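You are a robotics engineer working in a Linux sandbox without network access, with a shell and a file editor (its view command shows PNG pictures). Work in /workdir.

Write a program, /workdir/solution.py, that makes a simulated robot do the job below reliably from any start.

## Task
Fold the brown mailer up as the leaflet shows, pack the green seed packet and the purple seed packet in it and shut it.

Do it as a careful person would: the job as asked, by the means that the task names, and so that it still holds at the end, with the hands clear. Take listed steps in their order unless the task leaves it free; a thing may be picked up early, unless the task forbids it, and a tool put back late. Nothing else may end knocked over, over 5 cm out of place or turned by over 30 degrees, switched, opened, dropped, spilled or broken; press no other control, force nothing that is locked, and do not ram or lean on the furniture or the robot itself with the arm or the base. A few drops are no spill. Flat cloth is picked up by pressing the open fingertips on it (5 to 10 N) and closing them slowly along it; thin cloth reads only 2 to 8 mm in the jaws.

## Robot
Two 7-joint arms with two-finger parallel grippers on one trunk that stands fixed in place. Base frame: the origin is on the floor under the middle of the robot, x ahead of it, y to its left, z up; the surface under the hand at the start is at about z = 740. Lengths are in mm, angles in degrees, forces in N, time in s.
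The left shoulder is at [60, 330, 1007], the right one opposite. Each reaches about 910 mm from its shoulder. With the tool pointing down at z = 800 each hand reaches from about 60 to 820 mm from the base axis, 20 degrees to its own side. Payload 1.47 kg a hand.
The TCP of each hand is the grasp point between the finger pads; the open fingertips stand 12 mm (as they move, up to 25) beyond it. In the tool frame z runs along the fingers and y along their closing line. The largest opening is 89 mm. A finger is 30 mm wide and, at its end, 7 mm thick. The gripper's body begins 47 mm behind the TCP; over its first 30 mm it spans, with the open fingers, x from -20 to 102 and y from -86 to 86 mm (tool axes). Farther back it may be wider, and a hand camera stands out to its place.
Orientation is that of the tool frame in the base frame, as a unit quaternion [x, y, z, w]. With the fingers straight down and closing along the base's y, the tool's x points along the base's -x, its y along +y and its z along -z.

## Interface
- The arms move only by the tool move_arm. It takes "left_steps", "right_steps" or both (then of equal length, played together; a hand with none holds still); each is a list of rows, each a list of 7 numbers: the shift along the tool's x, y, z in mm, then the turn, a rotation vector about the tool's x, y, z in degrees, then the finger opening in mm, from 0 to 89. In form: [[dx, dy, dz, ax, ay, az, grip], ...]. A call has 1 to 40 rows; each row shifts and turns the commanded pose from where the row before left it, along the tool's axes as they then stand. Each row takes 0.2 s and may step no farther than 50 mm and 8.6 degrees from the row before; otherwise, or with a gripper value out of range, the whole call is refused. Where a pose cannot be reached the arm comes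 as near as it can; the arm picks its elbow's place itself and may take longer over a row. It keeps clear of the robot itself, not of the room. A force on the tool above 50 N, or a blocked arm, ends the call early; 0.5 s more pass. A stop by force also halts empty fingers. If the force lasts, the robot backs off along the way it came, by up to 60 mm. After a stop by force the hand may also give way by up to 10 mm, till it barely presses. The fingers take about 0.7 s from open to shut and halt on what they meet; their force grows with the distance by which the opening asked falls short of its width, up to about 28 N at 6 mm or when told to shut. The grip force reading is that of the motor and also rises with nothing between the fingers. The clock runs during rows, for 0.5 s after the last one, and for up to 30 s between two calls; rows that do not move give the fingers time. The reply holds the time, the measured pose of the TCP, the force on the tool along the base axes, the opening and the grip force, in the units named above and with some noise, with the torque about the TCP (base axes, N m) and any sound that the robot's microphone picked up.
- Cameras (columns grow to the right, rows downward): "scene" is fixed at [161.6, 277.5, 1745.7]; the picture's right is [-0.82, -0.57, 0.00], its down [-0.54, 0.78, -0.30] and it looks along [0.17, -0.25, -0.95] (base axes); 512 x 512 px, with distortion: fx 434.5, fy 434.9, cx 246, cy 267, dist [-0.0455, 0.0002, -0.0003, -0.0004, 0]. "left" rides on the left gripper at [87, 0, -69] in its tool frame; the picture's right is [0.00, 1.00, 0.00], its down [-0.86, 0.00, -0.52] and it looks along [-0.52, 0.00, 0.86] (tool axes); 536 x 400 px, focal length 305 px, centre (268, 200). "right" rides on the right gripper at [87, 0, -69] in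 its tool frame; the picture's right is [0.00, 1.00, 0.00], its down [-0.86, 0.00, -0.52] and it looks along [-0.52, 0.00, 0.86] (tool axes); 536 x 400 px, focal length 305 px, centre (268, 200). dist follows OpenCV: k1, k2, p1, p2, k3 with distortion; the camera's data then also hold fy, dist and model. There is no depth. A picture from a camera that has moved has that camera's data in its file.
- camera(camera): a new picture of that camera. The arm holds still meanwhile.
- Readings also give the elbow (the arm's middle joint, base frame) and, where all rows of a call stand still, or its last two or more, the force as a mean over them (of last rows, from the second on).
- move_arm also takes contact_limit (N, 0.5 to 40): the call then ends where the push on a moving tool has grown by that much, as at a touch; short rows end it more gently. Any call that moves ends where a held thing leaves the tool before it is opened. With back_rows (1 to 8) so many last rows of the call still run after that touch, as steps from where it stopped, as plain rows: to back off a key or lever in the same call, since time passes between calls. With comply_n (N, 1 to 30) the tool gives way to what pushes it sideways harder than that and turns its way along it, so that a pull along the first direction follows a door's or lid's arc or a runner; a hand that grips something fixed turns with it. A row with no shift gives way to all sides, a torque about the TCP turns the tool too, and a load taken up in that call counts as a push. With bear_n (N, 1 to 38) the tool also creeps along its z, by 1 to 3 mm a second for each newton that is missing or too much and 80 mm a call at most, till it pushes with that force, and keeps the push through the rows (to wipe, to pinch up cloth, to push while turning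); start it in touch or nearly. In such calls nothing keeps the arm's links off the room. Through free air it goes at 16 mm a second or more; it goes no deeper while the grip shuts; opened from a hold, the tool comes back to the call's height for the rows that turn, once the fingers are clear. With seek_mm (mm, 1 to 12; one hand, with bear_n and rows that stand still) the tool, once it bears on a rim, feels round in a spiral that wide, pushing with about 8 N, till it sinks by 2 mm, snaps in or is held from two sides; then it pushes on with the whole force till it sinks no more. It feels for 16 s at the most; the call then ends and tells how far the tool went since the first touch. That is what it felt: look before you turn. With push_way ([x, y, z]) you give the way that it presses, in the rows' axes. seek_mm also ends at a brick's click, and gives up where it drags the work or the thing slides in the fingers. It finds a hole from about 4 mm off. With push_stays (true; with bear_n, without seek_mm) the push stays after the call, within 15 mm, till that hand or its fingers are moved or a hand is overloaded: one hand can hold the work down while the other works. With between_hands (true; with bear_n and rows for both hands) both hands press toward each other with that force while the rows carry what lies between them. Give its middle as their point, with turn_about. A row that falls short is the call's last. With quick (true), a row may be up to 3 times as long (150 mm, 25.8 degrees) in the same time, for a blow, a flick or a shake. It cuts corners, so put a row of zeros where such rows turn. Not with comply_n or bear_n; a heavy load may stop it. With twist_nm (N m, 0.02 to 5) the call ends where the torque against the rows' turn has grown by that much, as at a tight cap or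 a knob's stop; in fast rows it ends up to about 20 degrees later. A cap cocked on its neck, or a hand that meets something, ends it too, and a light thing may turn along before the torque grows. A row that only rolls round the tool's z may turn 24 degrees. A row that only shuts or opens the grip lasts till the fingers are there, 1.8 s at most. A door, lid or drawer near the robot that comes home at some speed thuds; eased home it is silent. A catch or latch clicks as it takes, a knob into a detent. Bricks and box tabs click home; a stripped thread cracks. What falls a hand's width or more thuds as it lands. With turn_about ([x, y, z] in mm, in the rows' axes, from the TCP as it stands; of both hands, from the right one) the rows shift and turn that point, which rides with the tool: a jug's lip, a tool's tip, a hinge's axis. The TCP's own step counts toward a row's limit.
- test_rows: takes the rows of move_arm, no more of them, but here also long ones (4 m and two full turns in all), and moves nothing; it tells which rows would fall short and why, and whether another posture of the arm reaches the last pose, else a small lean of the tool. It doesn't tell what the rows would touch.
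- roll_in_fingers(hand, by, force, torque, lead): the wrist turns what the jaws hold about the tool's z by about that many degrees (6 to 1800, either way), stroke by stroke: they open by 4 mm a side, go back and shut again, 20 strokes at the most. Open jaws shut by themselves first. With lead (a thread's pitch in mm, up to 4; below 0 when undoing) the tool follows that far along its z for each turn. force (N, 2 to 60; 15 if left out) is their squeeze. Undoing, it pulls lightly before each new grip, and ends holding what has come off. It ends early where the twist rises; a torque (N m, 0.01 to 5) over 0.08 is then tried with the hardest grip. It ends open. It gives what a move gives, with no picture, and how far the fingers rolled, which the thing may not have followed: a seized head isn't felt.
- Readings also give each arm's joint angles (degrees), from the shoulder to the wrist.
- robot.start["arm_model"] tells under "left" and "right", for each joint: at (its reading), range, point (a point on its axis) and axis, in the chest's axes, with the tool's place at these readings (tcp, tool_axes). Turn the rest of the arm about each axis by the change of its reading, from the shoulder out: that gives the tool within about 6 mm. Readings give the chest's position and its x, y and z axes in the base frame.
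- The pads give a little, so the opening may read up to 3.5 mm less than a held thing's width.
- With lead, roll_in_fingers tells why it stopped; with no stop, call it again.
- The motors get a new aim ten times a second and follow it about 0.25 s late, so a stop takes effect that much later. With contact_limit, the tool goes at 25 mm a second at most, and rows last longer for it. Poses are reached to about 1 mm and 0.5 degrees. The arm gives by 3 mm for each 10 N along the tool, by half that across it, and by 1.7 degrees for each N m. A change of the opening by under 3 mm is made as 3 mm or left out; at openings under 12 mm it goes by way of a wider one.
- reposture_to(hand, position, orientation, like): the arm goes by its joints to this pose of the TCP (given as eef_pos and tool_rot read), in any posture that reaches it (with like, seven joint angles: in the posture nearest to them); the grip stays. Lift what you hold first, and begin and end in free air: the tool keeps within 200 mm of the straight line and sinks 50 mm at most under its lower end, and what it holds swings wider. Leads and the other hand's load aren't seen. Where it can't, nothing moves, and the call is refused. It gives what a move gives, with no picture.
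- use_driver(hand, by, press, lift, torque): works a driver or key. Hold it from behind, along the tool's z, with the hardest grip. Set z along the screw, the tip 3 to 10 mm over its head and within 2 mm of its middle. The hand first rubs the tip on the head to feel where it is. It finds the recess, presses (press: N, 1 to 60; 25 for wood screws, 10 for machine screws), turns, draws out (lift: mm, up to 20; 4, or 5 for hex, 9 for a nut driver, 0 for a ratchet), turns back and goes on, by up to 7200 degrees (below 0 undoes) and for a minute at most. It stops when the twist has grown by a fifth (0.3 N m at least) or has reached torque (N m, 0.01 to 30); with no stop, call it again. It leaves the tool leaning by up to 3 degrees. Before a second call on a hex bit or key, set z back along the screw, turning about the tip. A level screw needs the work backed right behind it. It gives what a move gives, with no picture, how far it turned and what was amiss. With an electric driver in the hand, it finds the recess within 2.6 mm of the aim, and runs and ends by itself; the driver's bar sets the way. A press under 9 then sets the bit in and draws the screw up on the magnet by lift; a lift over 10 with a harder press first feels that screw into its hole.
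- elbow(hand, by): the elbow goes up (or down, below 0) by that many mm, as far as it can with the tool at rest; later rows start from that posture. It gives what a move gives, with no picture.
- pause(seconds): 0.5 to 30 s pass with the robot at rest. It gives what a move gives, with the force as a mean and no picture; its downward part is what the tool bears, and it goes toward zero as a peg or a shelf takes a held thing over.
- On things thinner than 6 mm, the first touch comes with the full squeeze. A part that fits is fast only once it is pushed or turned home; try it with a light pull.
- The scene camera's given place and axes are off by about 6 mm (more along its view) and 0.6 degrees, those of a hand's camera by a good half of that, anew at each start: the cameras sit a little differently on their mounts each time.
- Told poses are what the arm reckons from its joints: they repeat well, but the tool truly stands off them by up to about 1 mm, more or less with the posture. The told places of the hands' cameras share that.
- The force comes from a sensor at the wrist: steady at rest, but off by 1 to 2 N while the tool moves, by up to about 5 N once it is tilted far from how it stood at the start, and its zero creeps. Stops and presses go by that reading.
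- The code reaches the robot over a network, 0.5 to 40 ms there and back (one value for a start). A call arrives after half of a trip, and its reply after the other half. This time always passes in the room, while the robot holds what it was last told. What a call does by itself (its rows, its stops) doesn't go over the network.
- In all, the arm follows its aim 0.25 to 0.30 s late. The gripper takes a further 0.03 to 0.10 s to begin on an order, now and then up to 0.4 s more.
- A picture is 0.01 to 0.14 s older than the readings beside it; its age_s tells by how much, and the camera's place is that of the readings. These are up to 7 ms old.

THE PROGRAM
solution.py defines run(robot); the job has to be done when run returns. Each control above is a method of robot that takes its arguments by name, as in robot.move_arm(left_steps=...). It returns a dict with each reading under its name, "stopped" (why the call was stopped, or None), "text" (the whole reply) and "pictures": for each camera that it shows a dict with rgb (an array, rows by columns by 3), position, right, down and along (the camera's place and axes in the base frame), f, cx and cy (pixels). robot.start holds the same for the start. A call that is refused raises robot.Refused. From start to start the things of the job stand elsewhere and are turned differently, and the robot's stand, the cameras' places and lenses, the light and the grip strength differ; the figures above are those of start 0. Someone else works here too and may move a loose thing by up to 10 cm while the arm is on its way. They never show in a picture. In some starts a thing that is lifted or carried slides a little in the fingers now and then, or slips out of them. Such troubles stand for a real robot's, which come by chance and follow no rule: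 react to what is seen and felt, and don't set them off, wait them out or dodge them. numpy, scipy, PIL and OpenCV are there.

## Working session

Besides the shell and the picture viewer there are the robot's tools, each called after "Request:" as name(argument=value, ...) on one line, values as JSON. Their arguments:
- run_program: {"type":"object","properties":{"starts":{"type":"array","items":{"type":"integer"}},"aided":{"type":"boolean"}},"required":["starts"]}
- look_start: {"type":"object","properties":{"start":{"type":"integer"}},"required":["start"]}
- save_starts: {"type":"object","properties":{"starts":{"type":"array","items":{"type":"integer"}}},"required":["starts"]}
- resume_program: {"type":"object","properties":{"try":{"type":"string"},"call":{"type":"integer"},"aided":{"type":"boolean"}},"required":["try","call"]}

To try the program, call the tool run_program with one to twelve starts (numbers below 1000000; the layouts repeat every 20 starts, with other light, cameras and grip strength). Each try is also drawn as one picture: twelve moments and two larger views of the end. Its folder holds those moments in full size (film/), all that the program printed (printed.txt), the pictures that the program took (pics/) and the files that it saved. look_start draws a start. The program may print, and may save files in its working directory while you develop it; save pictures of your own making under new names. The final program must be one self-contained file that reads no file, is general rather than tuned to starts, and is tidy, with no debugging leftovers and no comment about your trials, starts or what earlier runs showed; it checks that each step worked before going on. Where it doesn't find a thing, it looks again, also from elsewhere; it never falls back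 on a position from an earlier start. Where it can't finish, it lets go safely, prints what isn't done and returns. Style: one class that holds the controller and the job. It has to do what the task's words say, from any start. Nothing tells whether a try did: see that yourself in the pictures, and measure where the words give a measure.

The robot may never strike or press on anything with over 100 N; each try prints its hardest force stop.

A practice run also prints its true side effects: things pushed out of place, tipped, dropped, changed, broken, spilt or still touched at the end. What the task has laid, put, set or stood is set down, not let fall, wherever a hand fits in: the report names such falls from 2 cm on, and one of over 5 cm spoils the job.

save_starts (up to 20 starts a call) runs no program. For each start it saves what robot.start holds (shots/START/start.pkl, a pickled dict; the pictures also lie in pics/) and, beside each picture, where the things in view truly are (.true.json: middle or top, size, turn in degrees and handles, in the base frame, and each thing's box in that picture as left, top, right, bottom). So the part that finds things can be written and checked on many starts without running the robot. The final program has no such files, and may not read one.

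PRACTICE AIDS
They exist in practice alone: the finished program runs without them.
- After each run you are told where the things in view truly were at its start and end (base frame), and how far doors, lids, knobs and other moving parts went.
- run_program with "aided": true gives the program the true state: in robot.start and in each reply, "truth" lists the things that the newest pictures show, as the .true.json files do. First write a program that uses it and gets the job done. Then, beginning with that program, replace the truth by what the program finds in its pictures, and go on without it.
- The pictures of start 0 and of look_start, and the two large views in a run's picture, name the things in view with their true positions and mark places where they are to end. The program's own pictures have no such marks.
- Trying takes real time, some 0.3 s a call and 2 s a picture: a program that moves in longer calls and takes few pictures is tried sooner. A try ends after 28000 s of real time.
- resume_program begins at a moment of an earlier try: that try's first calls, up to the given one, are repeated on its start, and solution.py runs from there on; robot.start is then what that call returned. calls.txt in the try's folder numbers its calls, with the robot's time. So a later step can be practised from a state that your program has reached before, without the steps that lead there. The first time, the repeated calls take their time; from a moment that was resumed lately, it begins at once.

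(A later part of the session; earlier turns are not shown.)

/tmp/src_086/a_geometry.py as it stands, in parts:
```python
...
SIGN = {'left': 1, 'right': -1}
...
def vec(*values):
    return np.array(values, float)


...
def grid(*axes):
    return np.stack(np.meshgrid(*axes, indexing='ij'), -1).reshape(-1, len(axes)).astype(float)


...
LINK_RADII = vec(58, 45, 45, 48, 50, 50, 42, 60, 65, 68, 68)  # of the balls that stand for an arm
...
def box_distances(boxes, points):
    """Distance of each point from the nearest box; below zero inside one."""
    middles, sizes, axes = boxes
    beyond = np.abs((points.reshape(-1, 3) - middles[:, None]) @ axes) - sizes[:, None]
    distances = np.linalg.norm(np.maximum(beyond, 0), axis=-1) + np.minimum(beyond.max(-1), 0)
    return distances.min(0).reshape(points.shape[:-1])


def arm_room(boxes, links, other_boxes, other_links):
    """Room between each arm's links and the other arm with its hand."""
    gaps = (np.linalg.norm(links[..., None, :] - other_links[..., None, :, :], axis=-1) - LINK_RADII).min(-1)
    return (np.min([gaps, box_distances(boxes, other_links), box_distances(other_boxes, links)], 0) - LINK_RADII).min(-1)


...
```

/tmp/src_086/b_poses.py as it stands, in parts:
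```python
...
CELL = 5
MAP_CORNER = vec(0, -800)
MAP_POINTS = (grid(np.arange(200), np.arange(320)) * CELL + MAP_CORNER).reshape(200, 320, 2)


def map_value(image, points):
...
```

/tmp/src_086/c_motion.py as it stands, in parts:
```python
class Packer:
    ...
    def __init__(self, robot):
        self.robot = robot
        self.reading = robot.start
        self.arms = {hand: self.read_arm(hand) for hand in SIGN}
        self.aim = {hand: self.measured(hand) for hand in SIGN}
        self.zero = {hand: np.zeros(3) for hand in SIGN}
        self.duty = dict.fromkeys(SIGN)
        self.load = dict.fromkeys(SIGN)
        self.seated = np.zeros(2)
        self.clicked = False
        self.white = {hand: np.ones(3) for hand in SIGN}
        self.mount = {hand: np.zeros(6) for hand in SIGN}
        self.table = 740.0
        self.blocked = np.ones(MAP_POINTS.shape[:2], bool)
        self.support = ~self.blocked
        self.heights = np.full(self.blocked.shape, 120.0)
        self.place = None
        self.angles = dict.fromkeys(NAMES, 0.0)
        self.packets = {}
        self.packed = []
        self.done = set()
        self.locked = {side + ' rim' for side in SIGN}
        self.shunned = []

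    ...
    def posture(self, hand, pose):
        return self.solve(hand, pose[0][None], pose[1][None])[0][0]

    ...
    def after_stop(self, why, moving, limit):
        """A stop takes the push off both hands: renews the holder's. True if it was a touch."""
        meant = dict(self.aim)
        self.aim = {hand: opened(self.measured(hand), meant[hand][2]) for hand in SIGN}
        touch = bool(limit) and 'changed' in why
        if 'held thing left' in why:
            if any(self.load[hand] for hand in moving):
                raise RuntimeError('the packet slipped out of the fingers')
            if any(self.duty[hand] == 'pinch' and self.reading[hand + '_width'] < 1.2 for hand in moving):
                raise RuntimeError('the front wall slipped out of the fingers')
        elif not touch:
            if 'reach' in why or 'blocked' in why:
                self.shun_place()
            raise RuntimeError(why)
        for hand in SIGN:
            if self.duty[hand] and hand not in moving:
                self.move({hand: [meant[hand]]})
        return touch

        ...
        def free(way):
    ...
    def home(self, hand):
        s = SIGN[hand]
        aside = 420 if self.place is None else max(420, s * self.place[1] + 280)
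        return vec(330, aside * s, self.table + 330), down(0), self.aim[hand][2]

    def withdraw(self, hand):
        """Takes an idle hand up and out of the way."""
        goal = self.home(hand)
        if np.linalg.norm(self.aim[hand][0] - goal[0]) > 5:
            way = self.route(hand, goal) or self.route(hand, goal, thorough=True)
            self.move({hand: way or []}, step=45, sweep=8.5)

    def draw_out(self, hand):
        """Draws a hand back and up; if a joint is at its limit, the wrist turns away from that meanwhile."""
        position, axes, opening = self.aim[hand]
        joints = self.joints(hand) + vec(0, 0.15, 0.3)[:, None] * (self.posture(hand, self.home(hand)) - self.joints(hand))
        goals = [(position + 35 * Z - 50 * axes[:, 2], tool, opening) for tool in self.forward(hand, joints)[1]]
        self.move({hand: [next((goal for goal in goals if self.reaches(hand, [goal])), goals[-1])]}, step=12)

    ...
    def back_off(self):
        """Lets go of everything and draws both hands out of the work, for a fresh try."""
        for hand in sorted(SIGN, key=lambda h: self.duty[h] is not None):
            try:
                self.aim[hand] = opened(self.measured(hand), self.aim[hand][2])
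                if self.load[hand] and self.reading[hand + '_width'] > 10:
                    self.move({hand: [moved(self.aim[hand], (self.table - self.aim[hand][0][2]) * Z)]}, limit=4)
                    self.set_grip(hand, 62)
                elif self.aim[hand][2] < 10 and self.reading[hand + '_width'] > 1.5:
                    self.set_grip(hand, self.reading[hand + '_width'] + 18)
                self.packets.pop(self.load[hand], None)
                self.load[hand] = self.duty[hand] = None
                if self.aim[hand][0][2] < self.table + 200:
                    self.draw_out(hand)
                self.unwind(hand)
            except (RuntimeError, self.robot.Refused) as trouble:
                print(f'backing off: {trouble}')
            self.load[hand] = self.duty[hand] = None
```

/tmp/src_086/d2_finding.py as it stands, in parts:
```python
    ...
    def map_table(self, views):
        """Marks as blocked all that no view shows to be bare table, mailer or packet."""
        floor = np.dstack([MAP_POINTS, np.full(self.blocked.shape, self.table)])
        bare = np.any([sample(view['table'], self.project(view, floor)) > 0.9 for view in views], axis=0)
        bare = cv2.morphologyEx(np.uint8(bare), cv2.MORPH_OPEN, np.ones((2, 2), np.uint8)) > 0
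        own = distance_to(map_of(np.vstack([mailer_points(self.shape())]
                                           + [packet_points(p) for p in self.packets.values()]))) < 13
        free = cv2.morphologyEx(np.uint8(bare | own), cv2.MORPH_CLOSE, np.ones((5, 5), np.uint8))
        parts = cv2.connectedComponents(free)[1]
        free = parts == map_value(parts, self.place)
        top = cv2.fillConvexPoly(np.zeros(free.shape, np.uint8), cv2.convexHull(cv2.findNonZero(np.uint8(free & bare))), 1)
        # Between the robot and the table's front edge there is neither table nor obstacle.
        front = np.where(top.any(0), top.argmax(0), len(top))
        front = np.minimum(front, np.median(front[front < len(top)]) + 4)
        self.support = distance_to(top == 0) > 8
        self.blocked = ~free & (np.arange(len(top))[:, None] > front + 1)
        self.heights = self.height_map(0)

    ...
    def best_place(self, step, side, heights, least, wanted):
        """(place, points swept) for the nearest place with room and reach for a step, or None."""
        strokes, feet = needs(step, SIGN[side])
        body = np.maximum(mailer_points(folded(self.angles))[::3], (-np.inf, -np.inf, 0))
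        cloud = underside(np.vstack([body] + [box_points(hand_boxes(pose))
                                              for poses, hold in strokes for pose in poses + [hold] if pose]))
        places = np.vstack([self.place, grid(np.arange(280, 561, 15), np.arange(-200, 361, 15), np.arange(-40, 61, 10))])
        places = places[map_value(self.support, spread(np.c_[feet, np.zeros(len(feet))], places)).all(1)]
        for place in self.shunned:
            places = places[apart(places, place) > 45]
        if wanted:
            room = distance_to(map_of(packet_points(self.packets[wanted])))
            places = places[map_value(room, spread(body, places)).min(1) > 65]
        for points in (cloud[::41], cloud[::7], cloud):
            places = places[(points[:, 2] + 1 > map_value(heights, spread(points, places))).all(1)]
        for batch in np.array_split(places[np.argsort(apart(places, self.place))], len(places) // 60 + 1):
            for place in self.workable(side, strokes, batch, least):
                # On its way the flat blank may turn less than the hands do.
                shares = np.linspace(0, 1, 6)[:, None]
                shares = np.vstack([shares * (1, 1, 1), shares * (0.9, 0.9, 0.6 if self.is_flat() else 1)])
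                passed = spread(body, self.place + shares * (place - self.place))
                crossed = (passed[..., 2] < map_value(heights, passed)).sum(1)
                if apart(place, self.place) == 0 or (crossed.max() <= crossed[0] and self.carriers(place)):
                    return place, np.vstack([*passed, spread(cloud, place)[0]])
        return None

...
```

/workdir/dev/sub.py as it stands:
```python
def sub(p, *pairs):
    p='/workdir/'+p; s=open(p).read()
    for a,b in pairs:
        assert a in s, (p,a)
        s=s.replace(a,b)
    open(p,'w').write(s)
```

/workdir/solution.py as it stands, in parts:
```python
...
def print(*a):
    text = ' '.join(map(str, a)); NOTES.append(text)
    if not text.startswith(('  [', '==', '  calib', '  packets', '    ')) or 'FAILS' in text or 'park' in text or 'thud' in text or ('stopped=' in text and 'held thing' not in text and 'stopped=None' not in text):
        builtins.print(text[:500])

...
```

```bash
cd /workdir && cat src/d_vision.py; cat dev/mk2.py
```

```text
    # ----------------------------------------------------------------------------- seeing

    def snap(self, hand):
        """A picture of a hand's camera, once the arm has settled, with what is needed to measure in it."""
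        self.call('pause', seconds=0.5)
        picture = self.call('camera', camera=hand)['pictures'][hand]
        view = dict(picture, hand=hand, hands=[hand_boxes(self.measured(h)) for h in SIGN],
                    axes=np.array([picture['right'], picture['down'], picture['along']]))
        return self.develop(view)

    def develop(self, view):
        """Adds maps of card, table, the flutes in cut edges and the packets' colours to a view."""
        rgb = cv2.GaussianBlur(np.float32(view['rgb']), (0, 0), 0.7) * self.white[view['hand']]
        red, green, blue = cv2.split(np.float32(rgb))
        light = red + green + blue + 1
        warmth, greenness = (red - blue) / light, green / light
        plain = (greenness > 0.29) & (greenness < 0.43) & (light > 90)
        slope_y, slope_x = np.gradient(np.log(light + 40))
        a, b, c = (cv2.GaussianBlur(q, (0, 0), 1.6) for q in (slope_x ** 2, slope_x * slope_y, slope_y ** 2))
        corners = np.sqrt(np.maximum((a + c) / 2 - np.hypot((a - c) / 2, b), 0))
        view.update(warmth=warmth,
                    card=np.float32(plain & (warmth > 0.08)),
                    table=np.float32(plain & (warmth < -0.04) & (blue - red > 9)),
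                    flutes=np.float32(np.clip(corners / 0.04 - 0.25, 0, 2)),
                    green=np.float32((green > 1.1 * red + 5) & (green > 1.15 * blue + 5) & (light > 80)),
                    purple=np.float32((red > 1.03 * green + 3) & (blue > 1.1 * green + 8) & (light > 60)))
        return view

    def project(self, view, points, mount=None):
        """Pixels of base-frame points; mount holds the camera's small shift and turn."""
        mount = self.mount[view['hand']] if mount is None else mount
        seen = (points - view['position']) @ view['axes'].T
        seen = seen + np.cross(np.radians(mount[3:]), seen) + mount[:3]
        x, y = np.moveaxis(np.clip(seen[..., :2] / np.maximum(seen[..., 2:], 1e-3), -2, 2), -1, 0)
        if view.get('dist') is not None:
            k1, k2, p1, p2, k3 = view['dist']
            r2 = x * x + y * y
            grow = 1 + r2 * (k1 + r2 * (k2 + r2 * k3))
            x, y = (x * grow + 2 * p1 * x * y + p2 * (r2 + 2 * x * x),
                    y * grow + 2 * p2 * x * y + p1 * (r2 + 2 * y * y))
        return np.stack([x * view['f'] + view['cx'], y * view.get('fy', view['f']) + view['cy']], -1) - 0.5

    def shape(self, place=None, angles=None):
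        """The panels' rotations and shifts in the base frame."""
        x, y, yaw = self.place if place is None else place
        rotations, shifts = folded(self.angles if angles is None else angles)
        return turn(Z, yaw) @ rotations, shifts @ turn(Z, -yaw) + vec(x, y, self.table)

    def edges(self, view, shape, among=slice(None)):
        """The outline samples that a view shows: those against the table, and fluted ones facing it.

        Returns their panels, flat points, pixels, outward directions in the picture, and which of
        them stand against the table.
        """
        panels, flat = EDGE_PANEL[among], EDGE_POINT[among]
        eye, points = vec(*view['position']), carried(shape, panels, flat)
        outward, face = np.einsum('nij,nj->ni', shape[0][panels], EDGE_NORMAL[among]), shape[0][panels, :, 2]
        distance, rays = np.linalg.norm(points - eye, axis=1), unit(points - eye)
        across = unit(np.cross(np.cross(face, outward), rays))
        across *= np.where(dot(across, outward) < 0, -1, 1)[:, None]
        behind = card_depth(shape, eye, unit(points + 4.5 * across - eye))
        fluted = EDGE_FLUTED[among] & (dot(outward, rays) < -0.7) & (behind > distance + 8) & (distance > 120)
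        free = np.isinf(behind) & ~fluted
        shown = (free | fluted) & (card_depth(shape, eye, rays) > distance - 5)
        for boxes in view['hands']:
            shown &= box_depth(boxes, eye, rays, 3) > distance
        flat = flat + np.outer(free * np.sign(dot(across, face)), Z * CARD / 2)
        points = carried(shape, panels, flat)
        pixels = self.project(view, points)
        shown &= np.all((pixels > 6) & (pixels < vec(*view['flutes'].shape[::-1]) - 7), axis=1)
        normals = unit(self.project(view, points + across) - pixels)
        return panels[shown], flat[shown], pixels[shown], normals[shown], free[shown]

    @staticmethod
    def match_edges(view, pixels, normals, free, span):
        """How far out from each pixel the picture's edge lies, and whether there is one."""
        steps = np.arange(-span - 3, span + 3.1, 0.5)
        line = pixels[:, None] + steps[:, None] * normals[:, None]
        warmth, card, table, flutes = (sample(view[key], line) for key in ('warmth', 'card', 'table', 'flutes'))
        border = np.clip((warmth[:, 4:-8] - warmth[:, 8:-4]) / 0.16, 0, None) * card[:, :-12] * table[:, 12:]
        strength = np.where(free[:, None], border, flutes[:, 6:-6])
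        steps = steps[6:-6]
        best = (strength * (1 - 0.4 * np.abs(steps) / span)).argmax(1)
        weight = strength ** 2 * (np.abs(steps - steps[best, None]) <= 1.5) + 1e-9
        return weight @ steps / weight.sum(1), strength[np.arange(len(best)), best] > 0.3

    def fit(self, views, spans=(9, 5, 3), calibrate=False):
        """Adjusts the mailer's place and fold angles, or the camera mounts, to the views' edges.

        Returns the share of the edges in view that the pictures bear out.
        """
        bent = [n for n in NAMES if self.angles[n] or (n == 'lid' and self.angles['back wall'])]
        names = [] if calibrate else [n for n in bent if n not in self.locked]
        hands = list(SIGN) if calibrate else []
        values = np.r_[self.place, [self.angles[n] for n in names], np.ravel([self.mount[h] for h in hands])]
        prior = np.r_[values[:3 + len(names)], np.zeros(6 * len(hands))]
        leeway = np.r_[50, 50, 30, [2.5] * len(names), [3, 3, 6, 0.4, 0.4, 0.4] * len(hands)]

        def unpack(v):
            return (v[:3], {**self.angles, **dict(zip(names, v[3:]))},
                    {**self.mount, **dict(zip(hands, v[3 + len(names):].reshape(-1, 6)))})

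        def misses(v):
            place, angles, mount = unpack(v)
            shape = self.shape(place, angles)
            return np.concatenate([
                dot(self.project(view, carried(shape, panels, flat), mount[view['hand']]) - targets, normals)
                for view, panels, flat, targets, normals in matches])

        for span in spans:
            matches, expected = [], 0
            for view in views:
                panels, flat, pixels, normals, free = self.edges(view, self.shape())
                offset, found = self.match_edges(view, pixels, normals, free, span)
                targets = pixels + offset[:, None] * normals
                matches.append((view, panels[found], flat[found], targets[found], normals[found]))
                known = sum(sample(view[key], pixels + 4 * normals) for key in ('card', 'table')) > 0.5
                expected += (found | known).sum()
            miss = misses(values)
            if len(miss) < 30:
                return 0.0
            slopes = np.column_stack([(misses(values + 0.01 * e) - miss) / 0.01 for e in np.eye(len(values))])
            change = np.zeros(len(values))
            for width in np.linspace(span, span / 3, 6):
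                weight = 0.3 / (1 + ((miss + slopes @ change) / width) ** 2) ** 2
                change = np.linalg.solve(slopes.T * weight @ slopes + np.diag(leeway ** -2.0),
                                         (prior - values) / leeway ** 2 - slopes.T * weight @ miss)
            values = values + change
            self.place, self.angles, self.mount = unpack(values)
        return (np.abs(misses(values)) < 1.5).sum() / expected

    def search(self, views, middle, extent):
        """Moves the mailer to the place within middle +- extent where it covers card best."""
        points = carried(folded(self.angles), FACE_PANEL[::2], FACE_POINT[::2])
        maps = [cv2.blur(1.5 * view['card'] - 0.5 * view['table'] - 0.5, (7, 7)) for view in views]
        for extent, step in ((extent, (20, 20, 12)), ((20, 20, 12), (5, 5, 3))):
            places = middle + grid(*(np.arange(-e, e + 1, s) for e, s in zip(extent, step)))
            scores = [sum(sample(image, self.project(view, spread(points, part) + self.table * Z), -0.4).sum(1)
                          for view, image in zip(views, maps))
                      for part in np.array_split(places, len(places) // 2000 + 1)]
            middle = places[np.concatenate(scores).argmax()]
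        self.place = vec(*middle[:2], wrap(middle[2]))

    def silhouette(self, view, solids):
        """The pixels covered by convex solids, each given by its corners."""
        covered = np.zeros(view['card'].shape, np.uint8)
        for corners in solids:
            cv2.fillConvexPoly(covered, cv2.convexHull(np.int32(16 * self.project(view, corners))), 1, shift=4)
        return covered > 0

    @staticmethod
    def on_level(view, pixels, height):
        """The base-frame points at a height that these pixels show."""
        rays = (pixels - (view['cx'], view['cy'])) @ view['axes'][:2] + view['f'] * view['axes'][2]
        return view['position'] + rays * (height - view['position'][2]) / np.minimum(rays[..., 2:], -1)

    def backed_by_table(self, view):
        """The pixels behind which there is bare table, and so nothing else that looks like card."""
        pixels = np.dstack(np.indices(view['card'].shape)[::-1])
        return map_value(self.support & ~self.blocked, self.on_level(view, pixels, self.table))

    def scan(self, view, name, low, high):
        """Sets a fold's angle to the one between low and high that the view bears out best."""
        hands = np.vstack([box_points(boxes, CORNERS) for boxes in view['hands']]).reshape(-1, 8, 3)
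        ahead = ((hands - view['position']) @ view['axes'][2]).min(1) > 10
        evidence = np.where(view['card'], self.backed_by_table(view), -1) * ~self.silhouette(view, hands[ahead])
        among = np.isin(EDGE_PANEL, hanging_on(name))
        angles, scores = np.arange(low, high + 1, 2.0), []
        for angle in angles:
            shape = self.shape(angles={**self.angles, name: angle})
            _, _, pixels, _, free = self.edges(view, shape, among)
            flutes = np.minimum(sample(view['flutes'], pixels[~free]), 1) - 0.5
            covered = self.silhouette(view, [corners @ rotation.T + shift
                                             for corners, rotation, shift in zip(PANEL_CORNERS, *shape)])
            scores.append(flutes.sum() + evidence[covered].sum() / 20 - 0.03 * abs(angle - self.angles[name]))
        self.angles[name] = angles[np.argmax(scores)]
"""mk2.py [last=N] [fails=N] [from=RUN:STEP] | final : builds solution.py"""
import sys, glob, zlib, base64, pickle
o = dict(a.split('=') for a in sys.argv[1:] if '=' in a)
src = ''.join(open(f'/workdir/src/{n}.py').read() for n in ('a_geometry', 'b_poses', 'c_motion', 'd_vision', 'd2_finding', 'e_job'))
if 'final' not in sys.argv:
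    state = None
    if 'from' in o:
        run, step = o['from'].split(':'); raw = open(glob.glob(f'/workdir/runs/{run}*/state{step}.pkl')[0], 'rb').read()
        state = base64.b64encode(zlib.compress(raw)).decode(); print('resume', glob.glob(f'/workdir/runs/{run}*/state{step}.pkl')[0], 'call', pickle.loads(raw)['n'])
    src += f"\nLAST = {o.get('last', 99)}\nMAX_FAILS = {o.get('fails', 0)}\nPEEK = {o['peek'].split(',') if 'peek' in o else None}\nTESTROWS = {o.get('testrows', 0)}\nSTATE = {state!r}\n" + open('/workdir/dev/tail.py').read()
    if 'patch' in o:
        src += open(f"/workdir/dev/{o['patch']}.py").read()
open('/workdir/solution.py', 'w').write(src); compile(src, 's', 'exec')
```

```bash
cd /workdir; python dev/mk2.py final; awk 'length>120{print FILENAME": "FNR": "length}' src/*.py; python -m pyflakes solution.py 2>&1 | head; python - <<'EOF'
import re,ast
s=open('/workdir/solution.py').read()
t=ast.parse(s)
names=[n.name for n in ast.walk(t) if isinstance(n,ast.FunctionDef)]+[x.id for n in t.body if isinstance(n,ast.Assign) for y in n.targets for x in ast.walk(y) if isinstance(x,ast.Name)]
print([n for n in names if len(re.findall(r'\b'+n+r'\b',s))<2])
print(len(s.splitlines()), [l.strip() for l in s.splitlines() if '#' in l and '# ---' not in l])
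EOF
```

```text
src/a_geometry.py: 281: 121
src/c_motion.py: 311: 123
src/d2_finding.py: 114: 123
src/d2_finding.py: 260: 121
python3.13: No module named pyflakes
['__init__']
2184 ['LATCHED = 74  # a side whose tab is not in its slot springs back far below this angle', 'TUCKED = 68  # and a lid whose flap is not inside the box, below this', 'LINK_RADII = vec(58, 45, 45, 48, 50, 50, 42, 60, 65, 68, 68)  # of the balls that stand for an arm', 'UNREACHABLE = -1000  # the room that an arm has at a pose which it cannot take', '# Poses in the mailer frame. s is +1 for the left hand or side and -1 for the right.', '# The elbow must not come straight, nor the wrist in line with the forearm.', '# A hand that starts or ends in a tight spot may be as close on its way out or in.', "# Between the robot and the table's front edge there is neither table nor obstacle.", '# On its way the flat blank may turn less than the hands do.', 'lead = 3 if flat else np.clip(size[1] / 2 - 8, 3, 20)  # pressed at its raised edge, it comes level', 'last_row = outline[..., 1].min() + 85  # the far end is often lost in glare']
```

```bash
cd /workdir; ls runs/079_start230/pics | head -20
```

```text
000_left.json
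000_left.png
000_right.json
000_right.png
000_scene.json
000_scene.png
009_right.json
009_right.png
012_right.json
012_right.png
017_left.json
017_left.png
020_left.json
020_left.png
028_left.json
028_left.png
033_left.json
033_left.png
041_right.json
041_right.png
```

```bash
cd /workdir && ls /workdir/*.png /workdir/leaf* /tmp/leaf* 2>/dev/null; ls runs/00[1-3]*/ runs/00[1-3]*/pics | head -60
```

```text
runs/002_start7/:
calls.txt
film
film.png
pics
printed.txt
solution.py

runs/002_start7/pics:
000_left.json
000_left.png
000_right.json
000_right.png
000_scene.json
000_scene.png
003_left.json
003_left.png

runs/003_start7/:
calls.txt
film
film.png
pics
printed.txt
solution.py

runs/003_start7/pics:
000_left.json
000_left.png
000_right.json
000_right.png
000_scene.json
000_scene.png
003_left.json
003_left.png
005_left.json
005_left.png
008_left.json
008_left.png
010_left.json
010_left.png
012_left.json
012_left.png
014_left.json
014_left.png
017_left.json
017_left.png
020_left.json
020_left.png
023_left.json
023_left.png
025_left.json
025_left.png
027_left.json
027_left.png
028_scene.json
028_scene.png
```

View /workdir/runs/002_start7/pics/003_left.png

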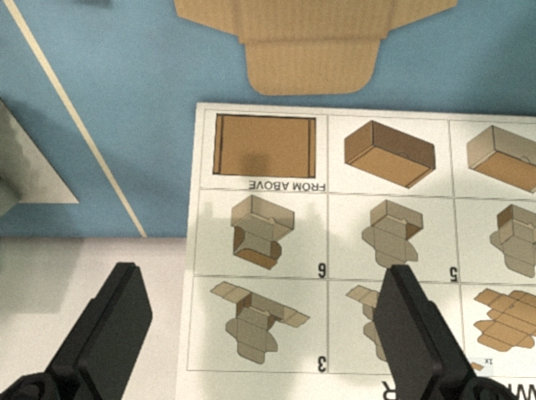

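```bash
cd /workdir && python - <<'EOF'
import cv2,numpy as np,glob
fs=sorted(glob.glob('runs/003_start7/pics/*_left.png'))[1:7]
ims=[cv2.resize(cv2.rotate(cv2.imread(f),cv2.ROTATE_180),None,fx=1.1,fy=1.1) for f in fs]
cv2.imwrite('/tmp/m.png',np.vstack([np.hstack(ims[:3]),np.hstack(ims[3:])]))
EOF
```

```text
(no output)
```

View /tmp/m.png

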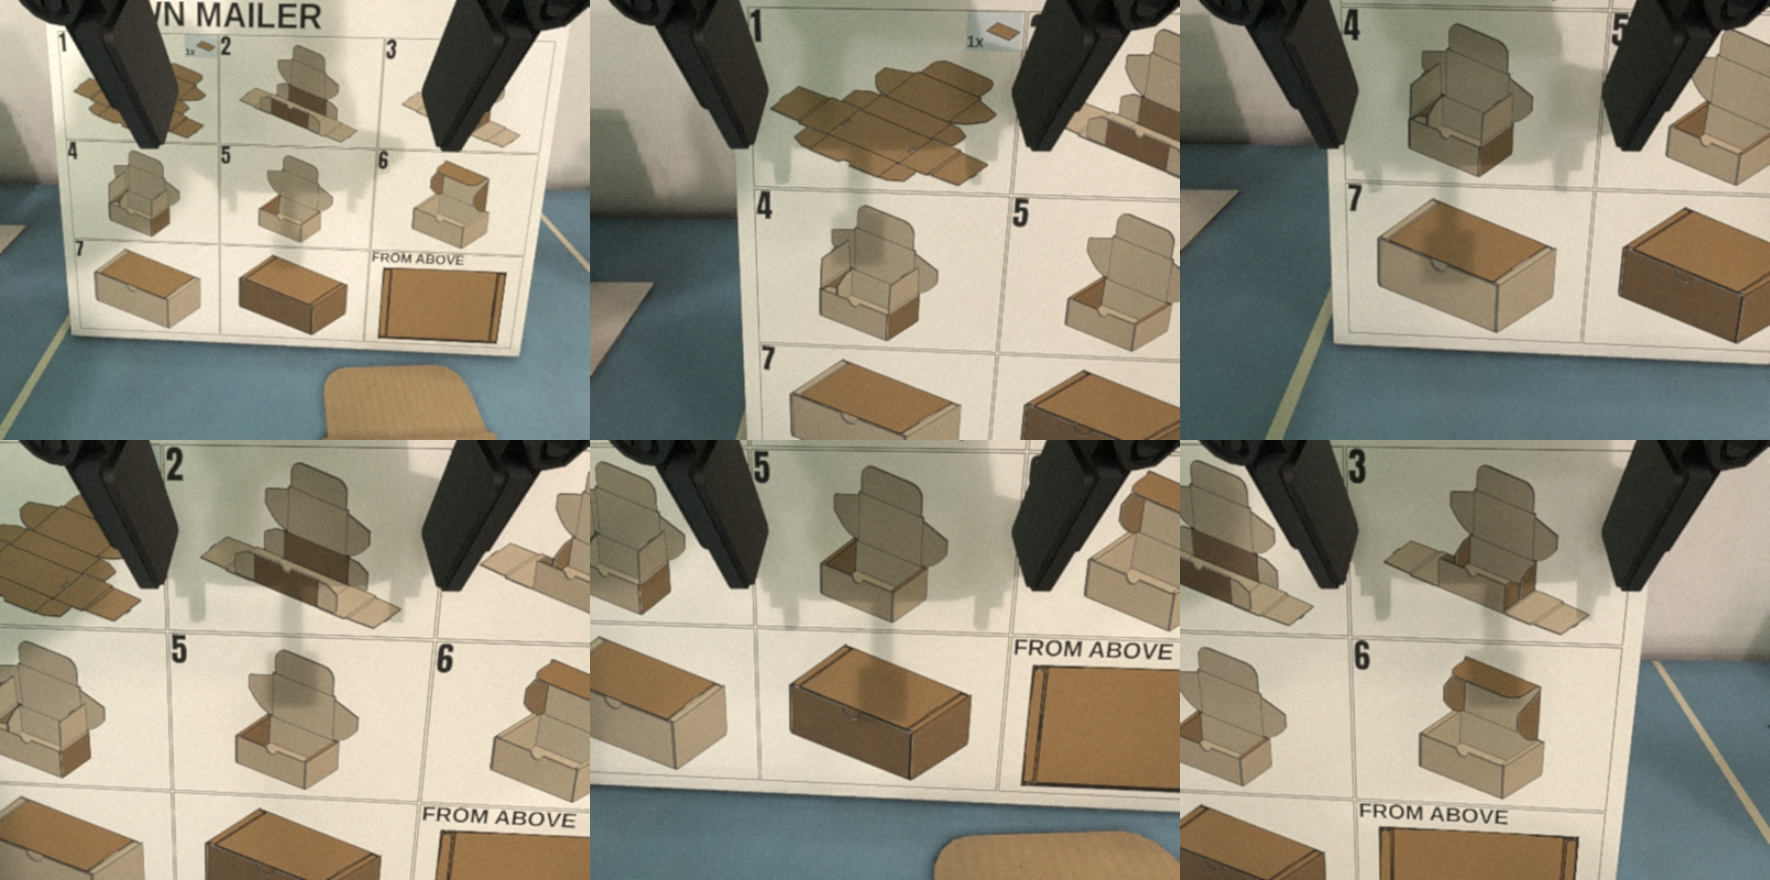

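```bash
cd /workdir && python - <<'EOF'
exec(open('/workdir/dev/sub.py').read())
sub('src/a_geometry.py',("""    return (np.min([gaps, box_distances(boxes, other_links), box_distances(other_boxes, links)], 0) - LINK_RADII).min(-1)
""","""    gaps = np.min([gaps, box_distances(boxes, other_links), box_distances(other_boxes, links)], 0)
    return (gaps - LINK_RADII).min(-1)
"""))
sub('src/c_motion.py',("""        joints = self.joints(hand) + vec(0, 0.15, 0.3)[:, None] * (self.posture(hand, self.home(hand)) - self.joints(hand))
""","""        now, at_home = self.joints(hand), self.posture(hand, self.home(hand))
        joints = now + vec(0, 0.15, 0.3)[:, None] * (at_home - now)
"""),
("""            except (RuntimeError, self.robot.Refused) as trouble:
                print(f'backing off""","""            except self.troubles as trouble:
                print(f'backing off"""),
("""        self.robot = robot
""","""        self.robot = robot
        self.troubles = RuntimeError, ValueError, robot.Refused
"""))
sub('src/d2_finding.py',("""        top = cv2.fillConvexPoly(np.zeros(free.shape, np.uint8), cv2.convexHull(cv2.findNonZero(np.uint8(free & bare))), 1)
""","""        outline = cv2.convexHull(cv2.findNonZero(np.uint8(free & bare)))
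        top = cv2.fillConvexPoly(np.zeros(free.shape, np.uint8), outline, 1)
"""),
("""        places = np.vstack([self.place, grid(np.arange(280, 561, 15), np.arange(-200, 361, 15), np.arange(-40, 61, 10))])
""","""        places = np.vstack([self.place, WORK_PLACES])
"""))
sub('src/b_poses.py',("""MAP_POINTS = (grid(np.arange(200), np.arange(320)) * CELL + MAP_CORNER).reshape(200, 320, 2)
""","""MAP_POINTS = (grid(np.arange(200), np.arange(320)) * CELL + MAP_CORNER).reshape(200, 320, 2)
WORK_PLACES = grid(np.arange(280, 561, 15), np.arange(-200, 361, 15), np.arange(-40, 61, 10))
"""))
sub('src/e_job.py',("            except (RuntimeError, self.robot.Refused) as trouble:","            except self.troubles as trouble:"),
("""        for hand in SIGN:
            self.withdraw(hand)
        print('Not done""","""        for hand in SIGN:
            with suppress(*self.troubles):
                self.withdraw(hand)
        print('Not done"""))
EOF
python dev/mk2.py final; awk 'length>120{print FILENAME": "FNR": "length}' src/*.py; grep -n "Refused" dev/dry2.py | head -3; python -c "import solution"; wc solution.py
```

```text
7:    class Refused(Exception): pass
  2190  13081 109655 solution.py
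```

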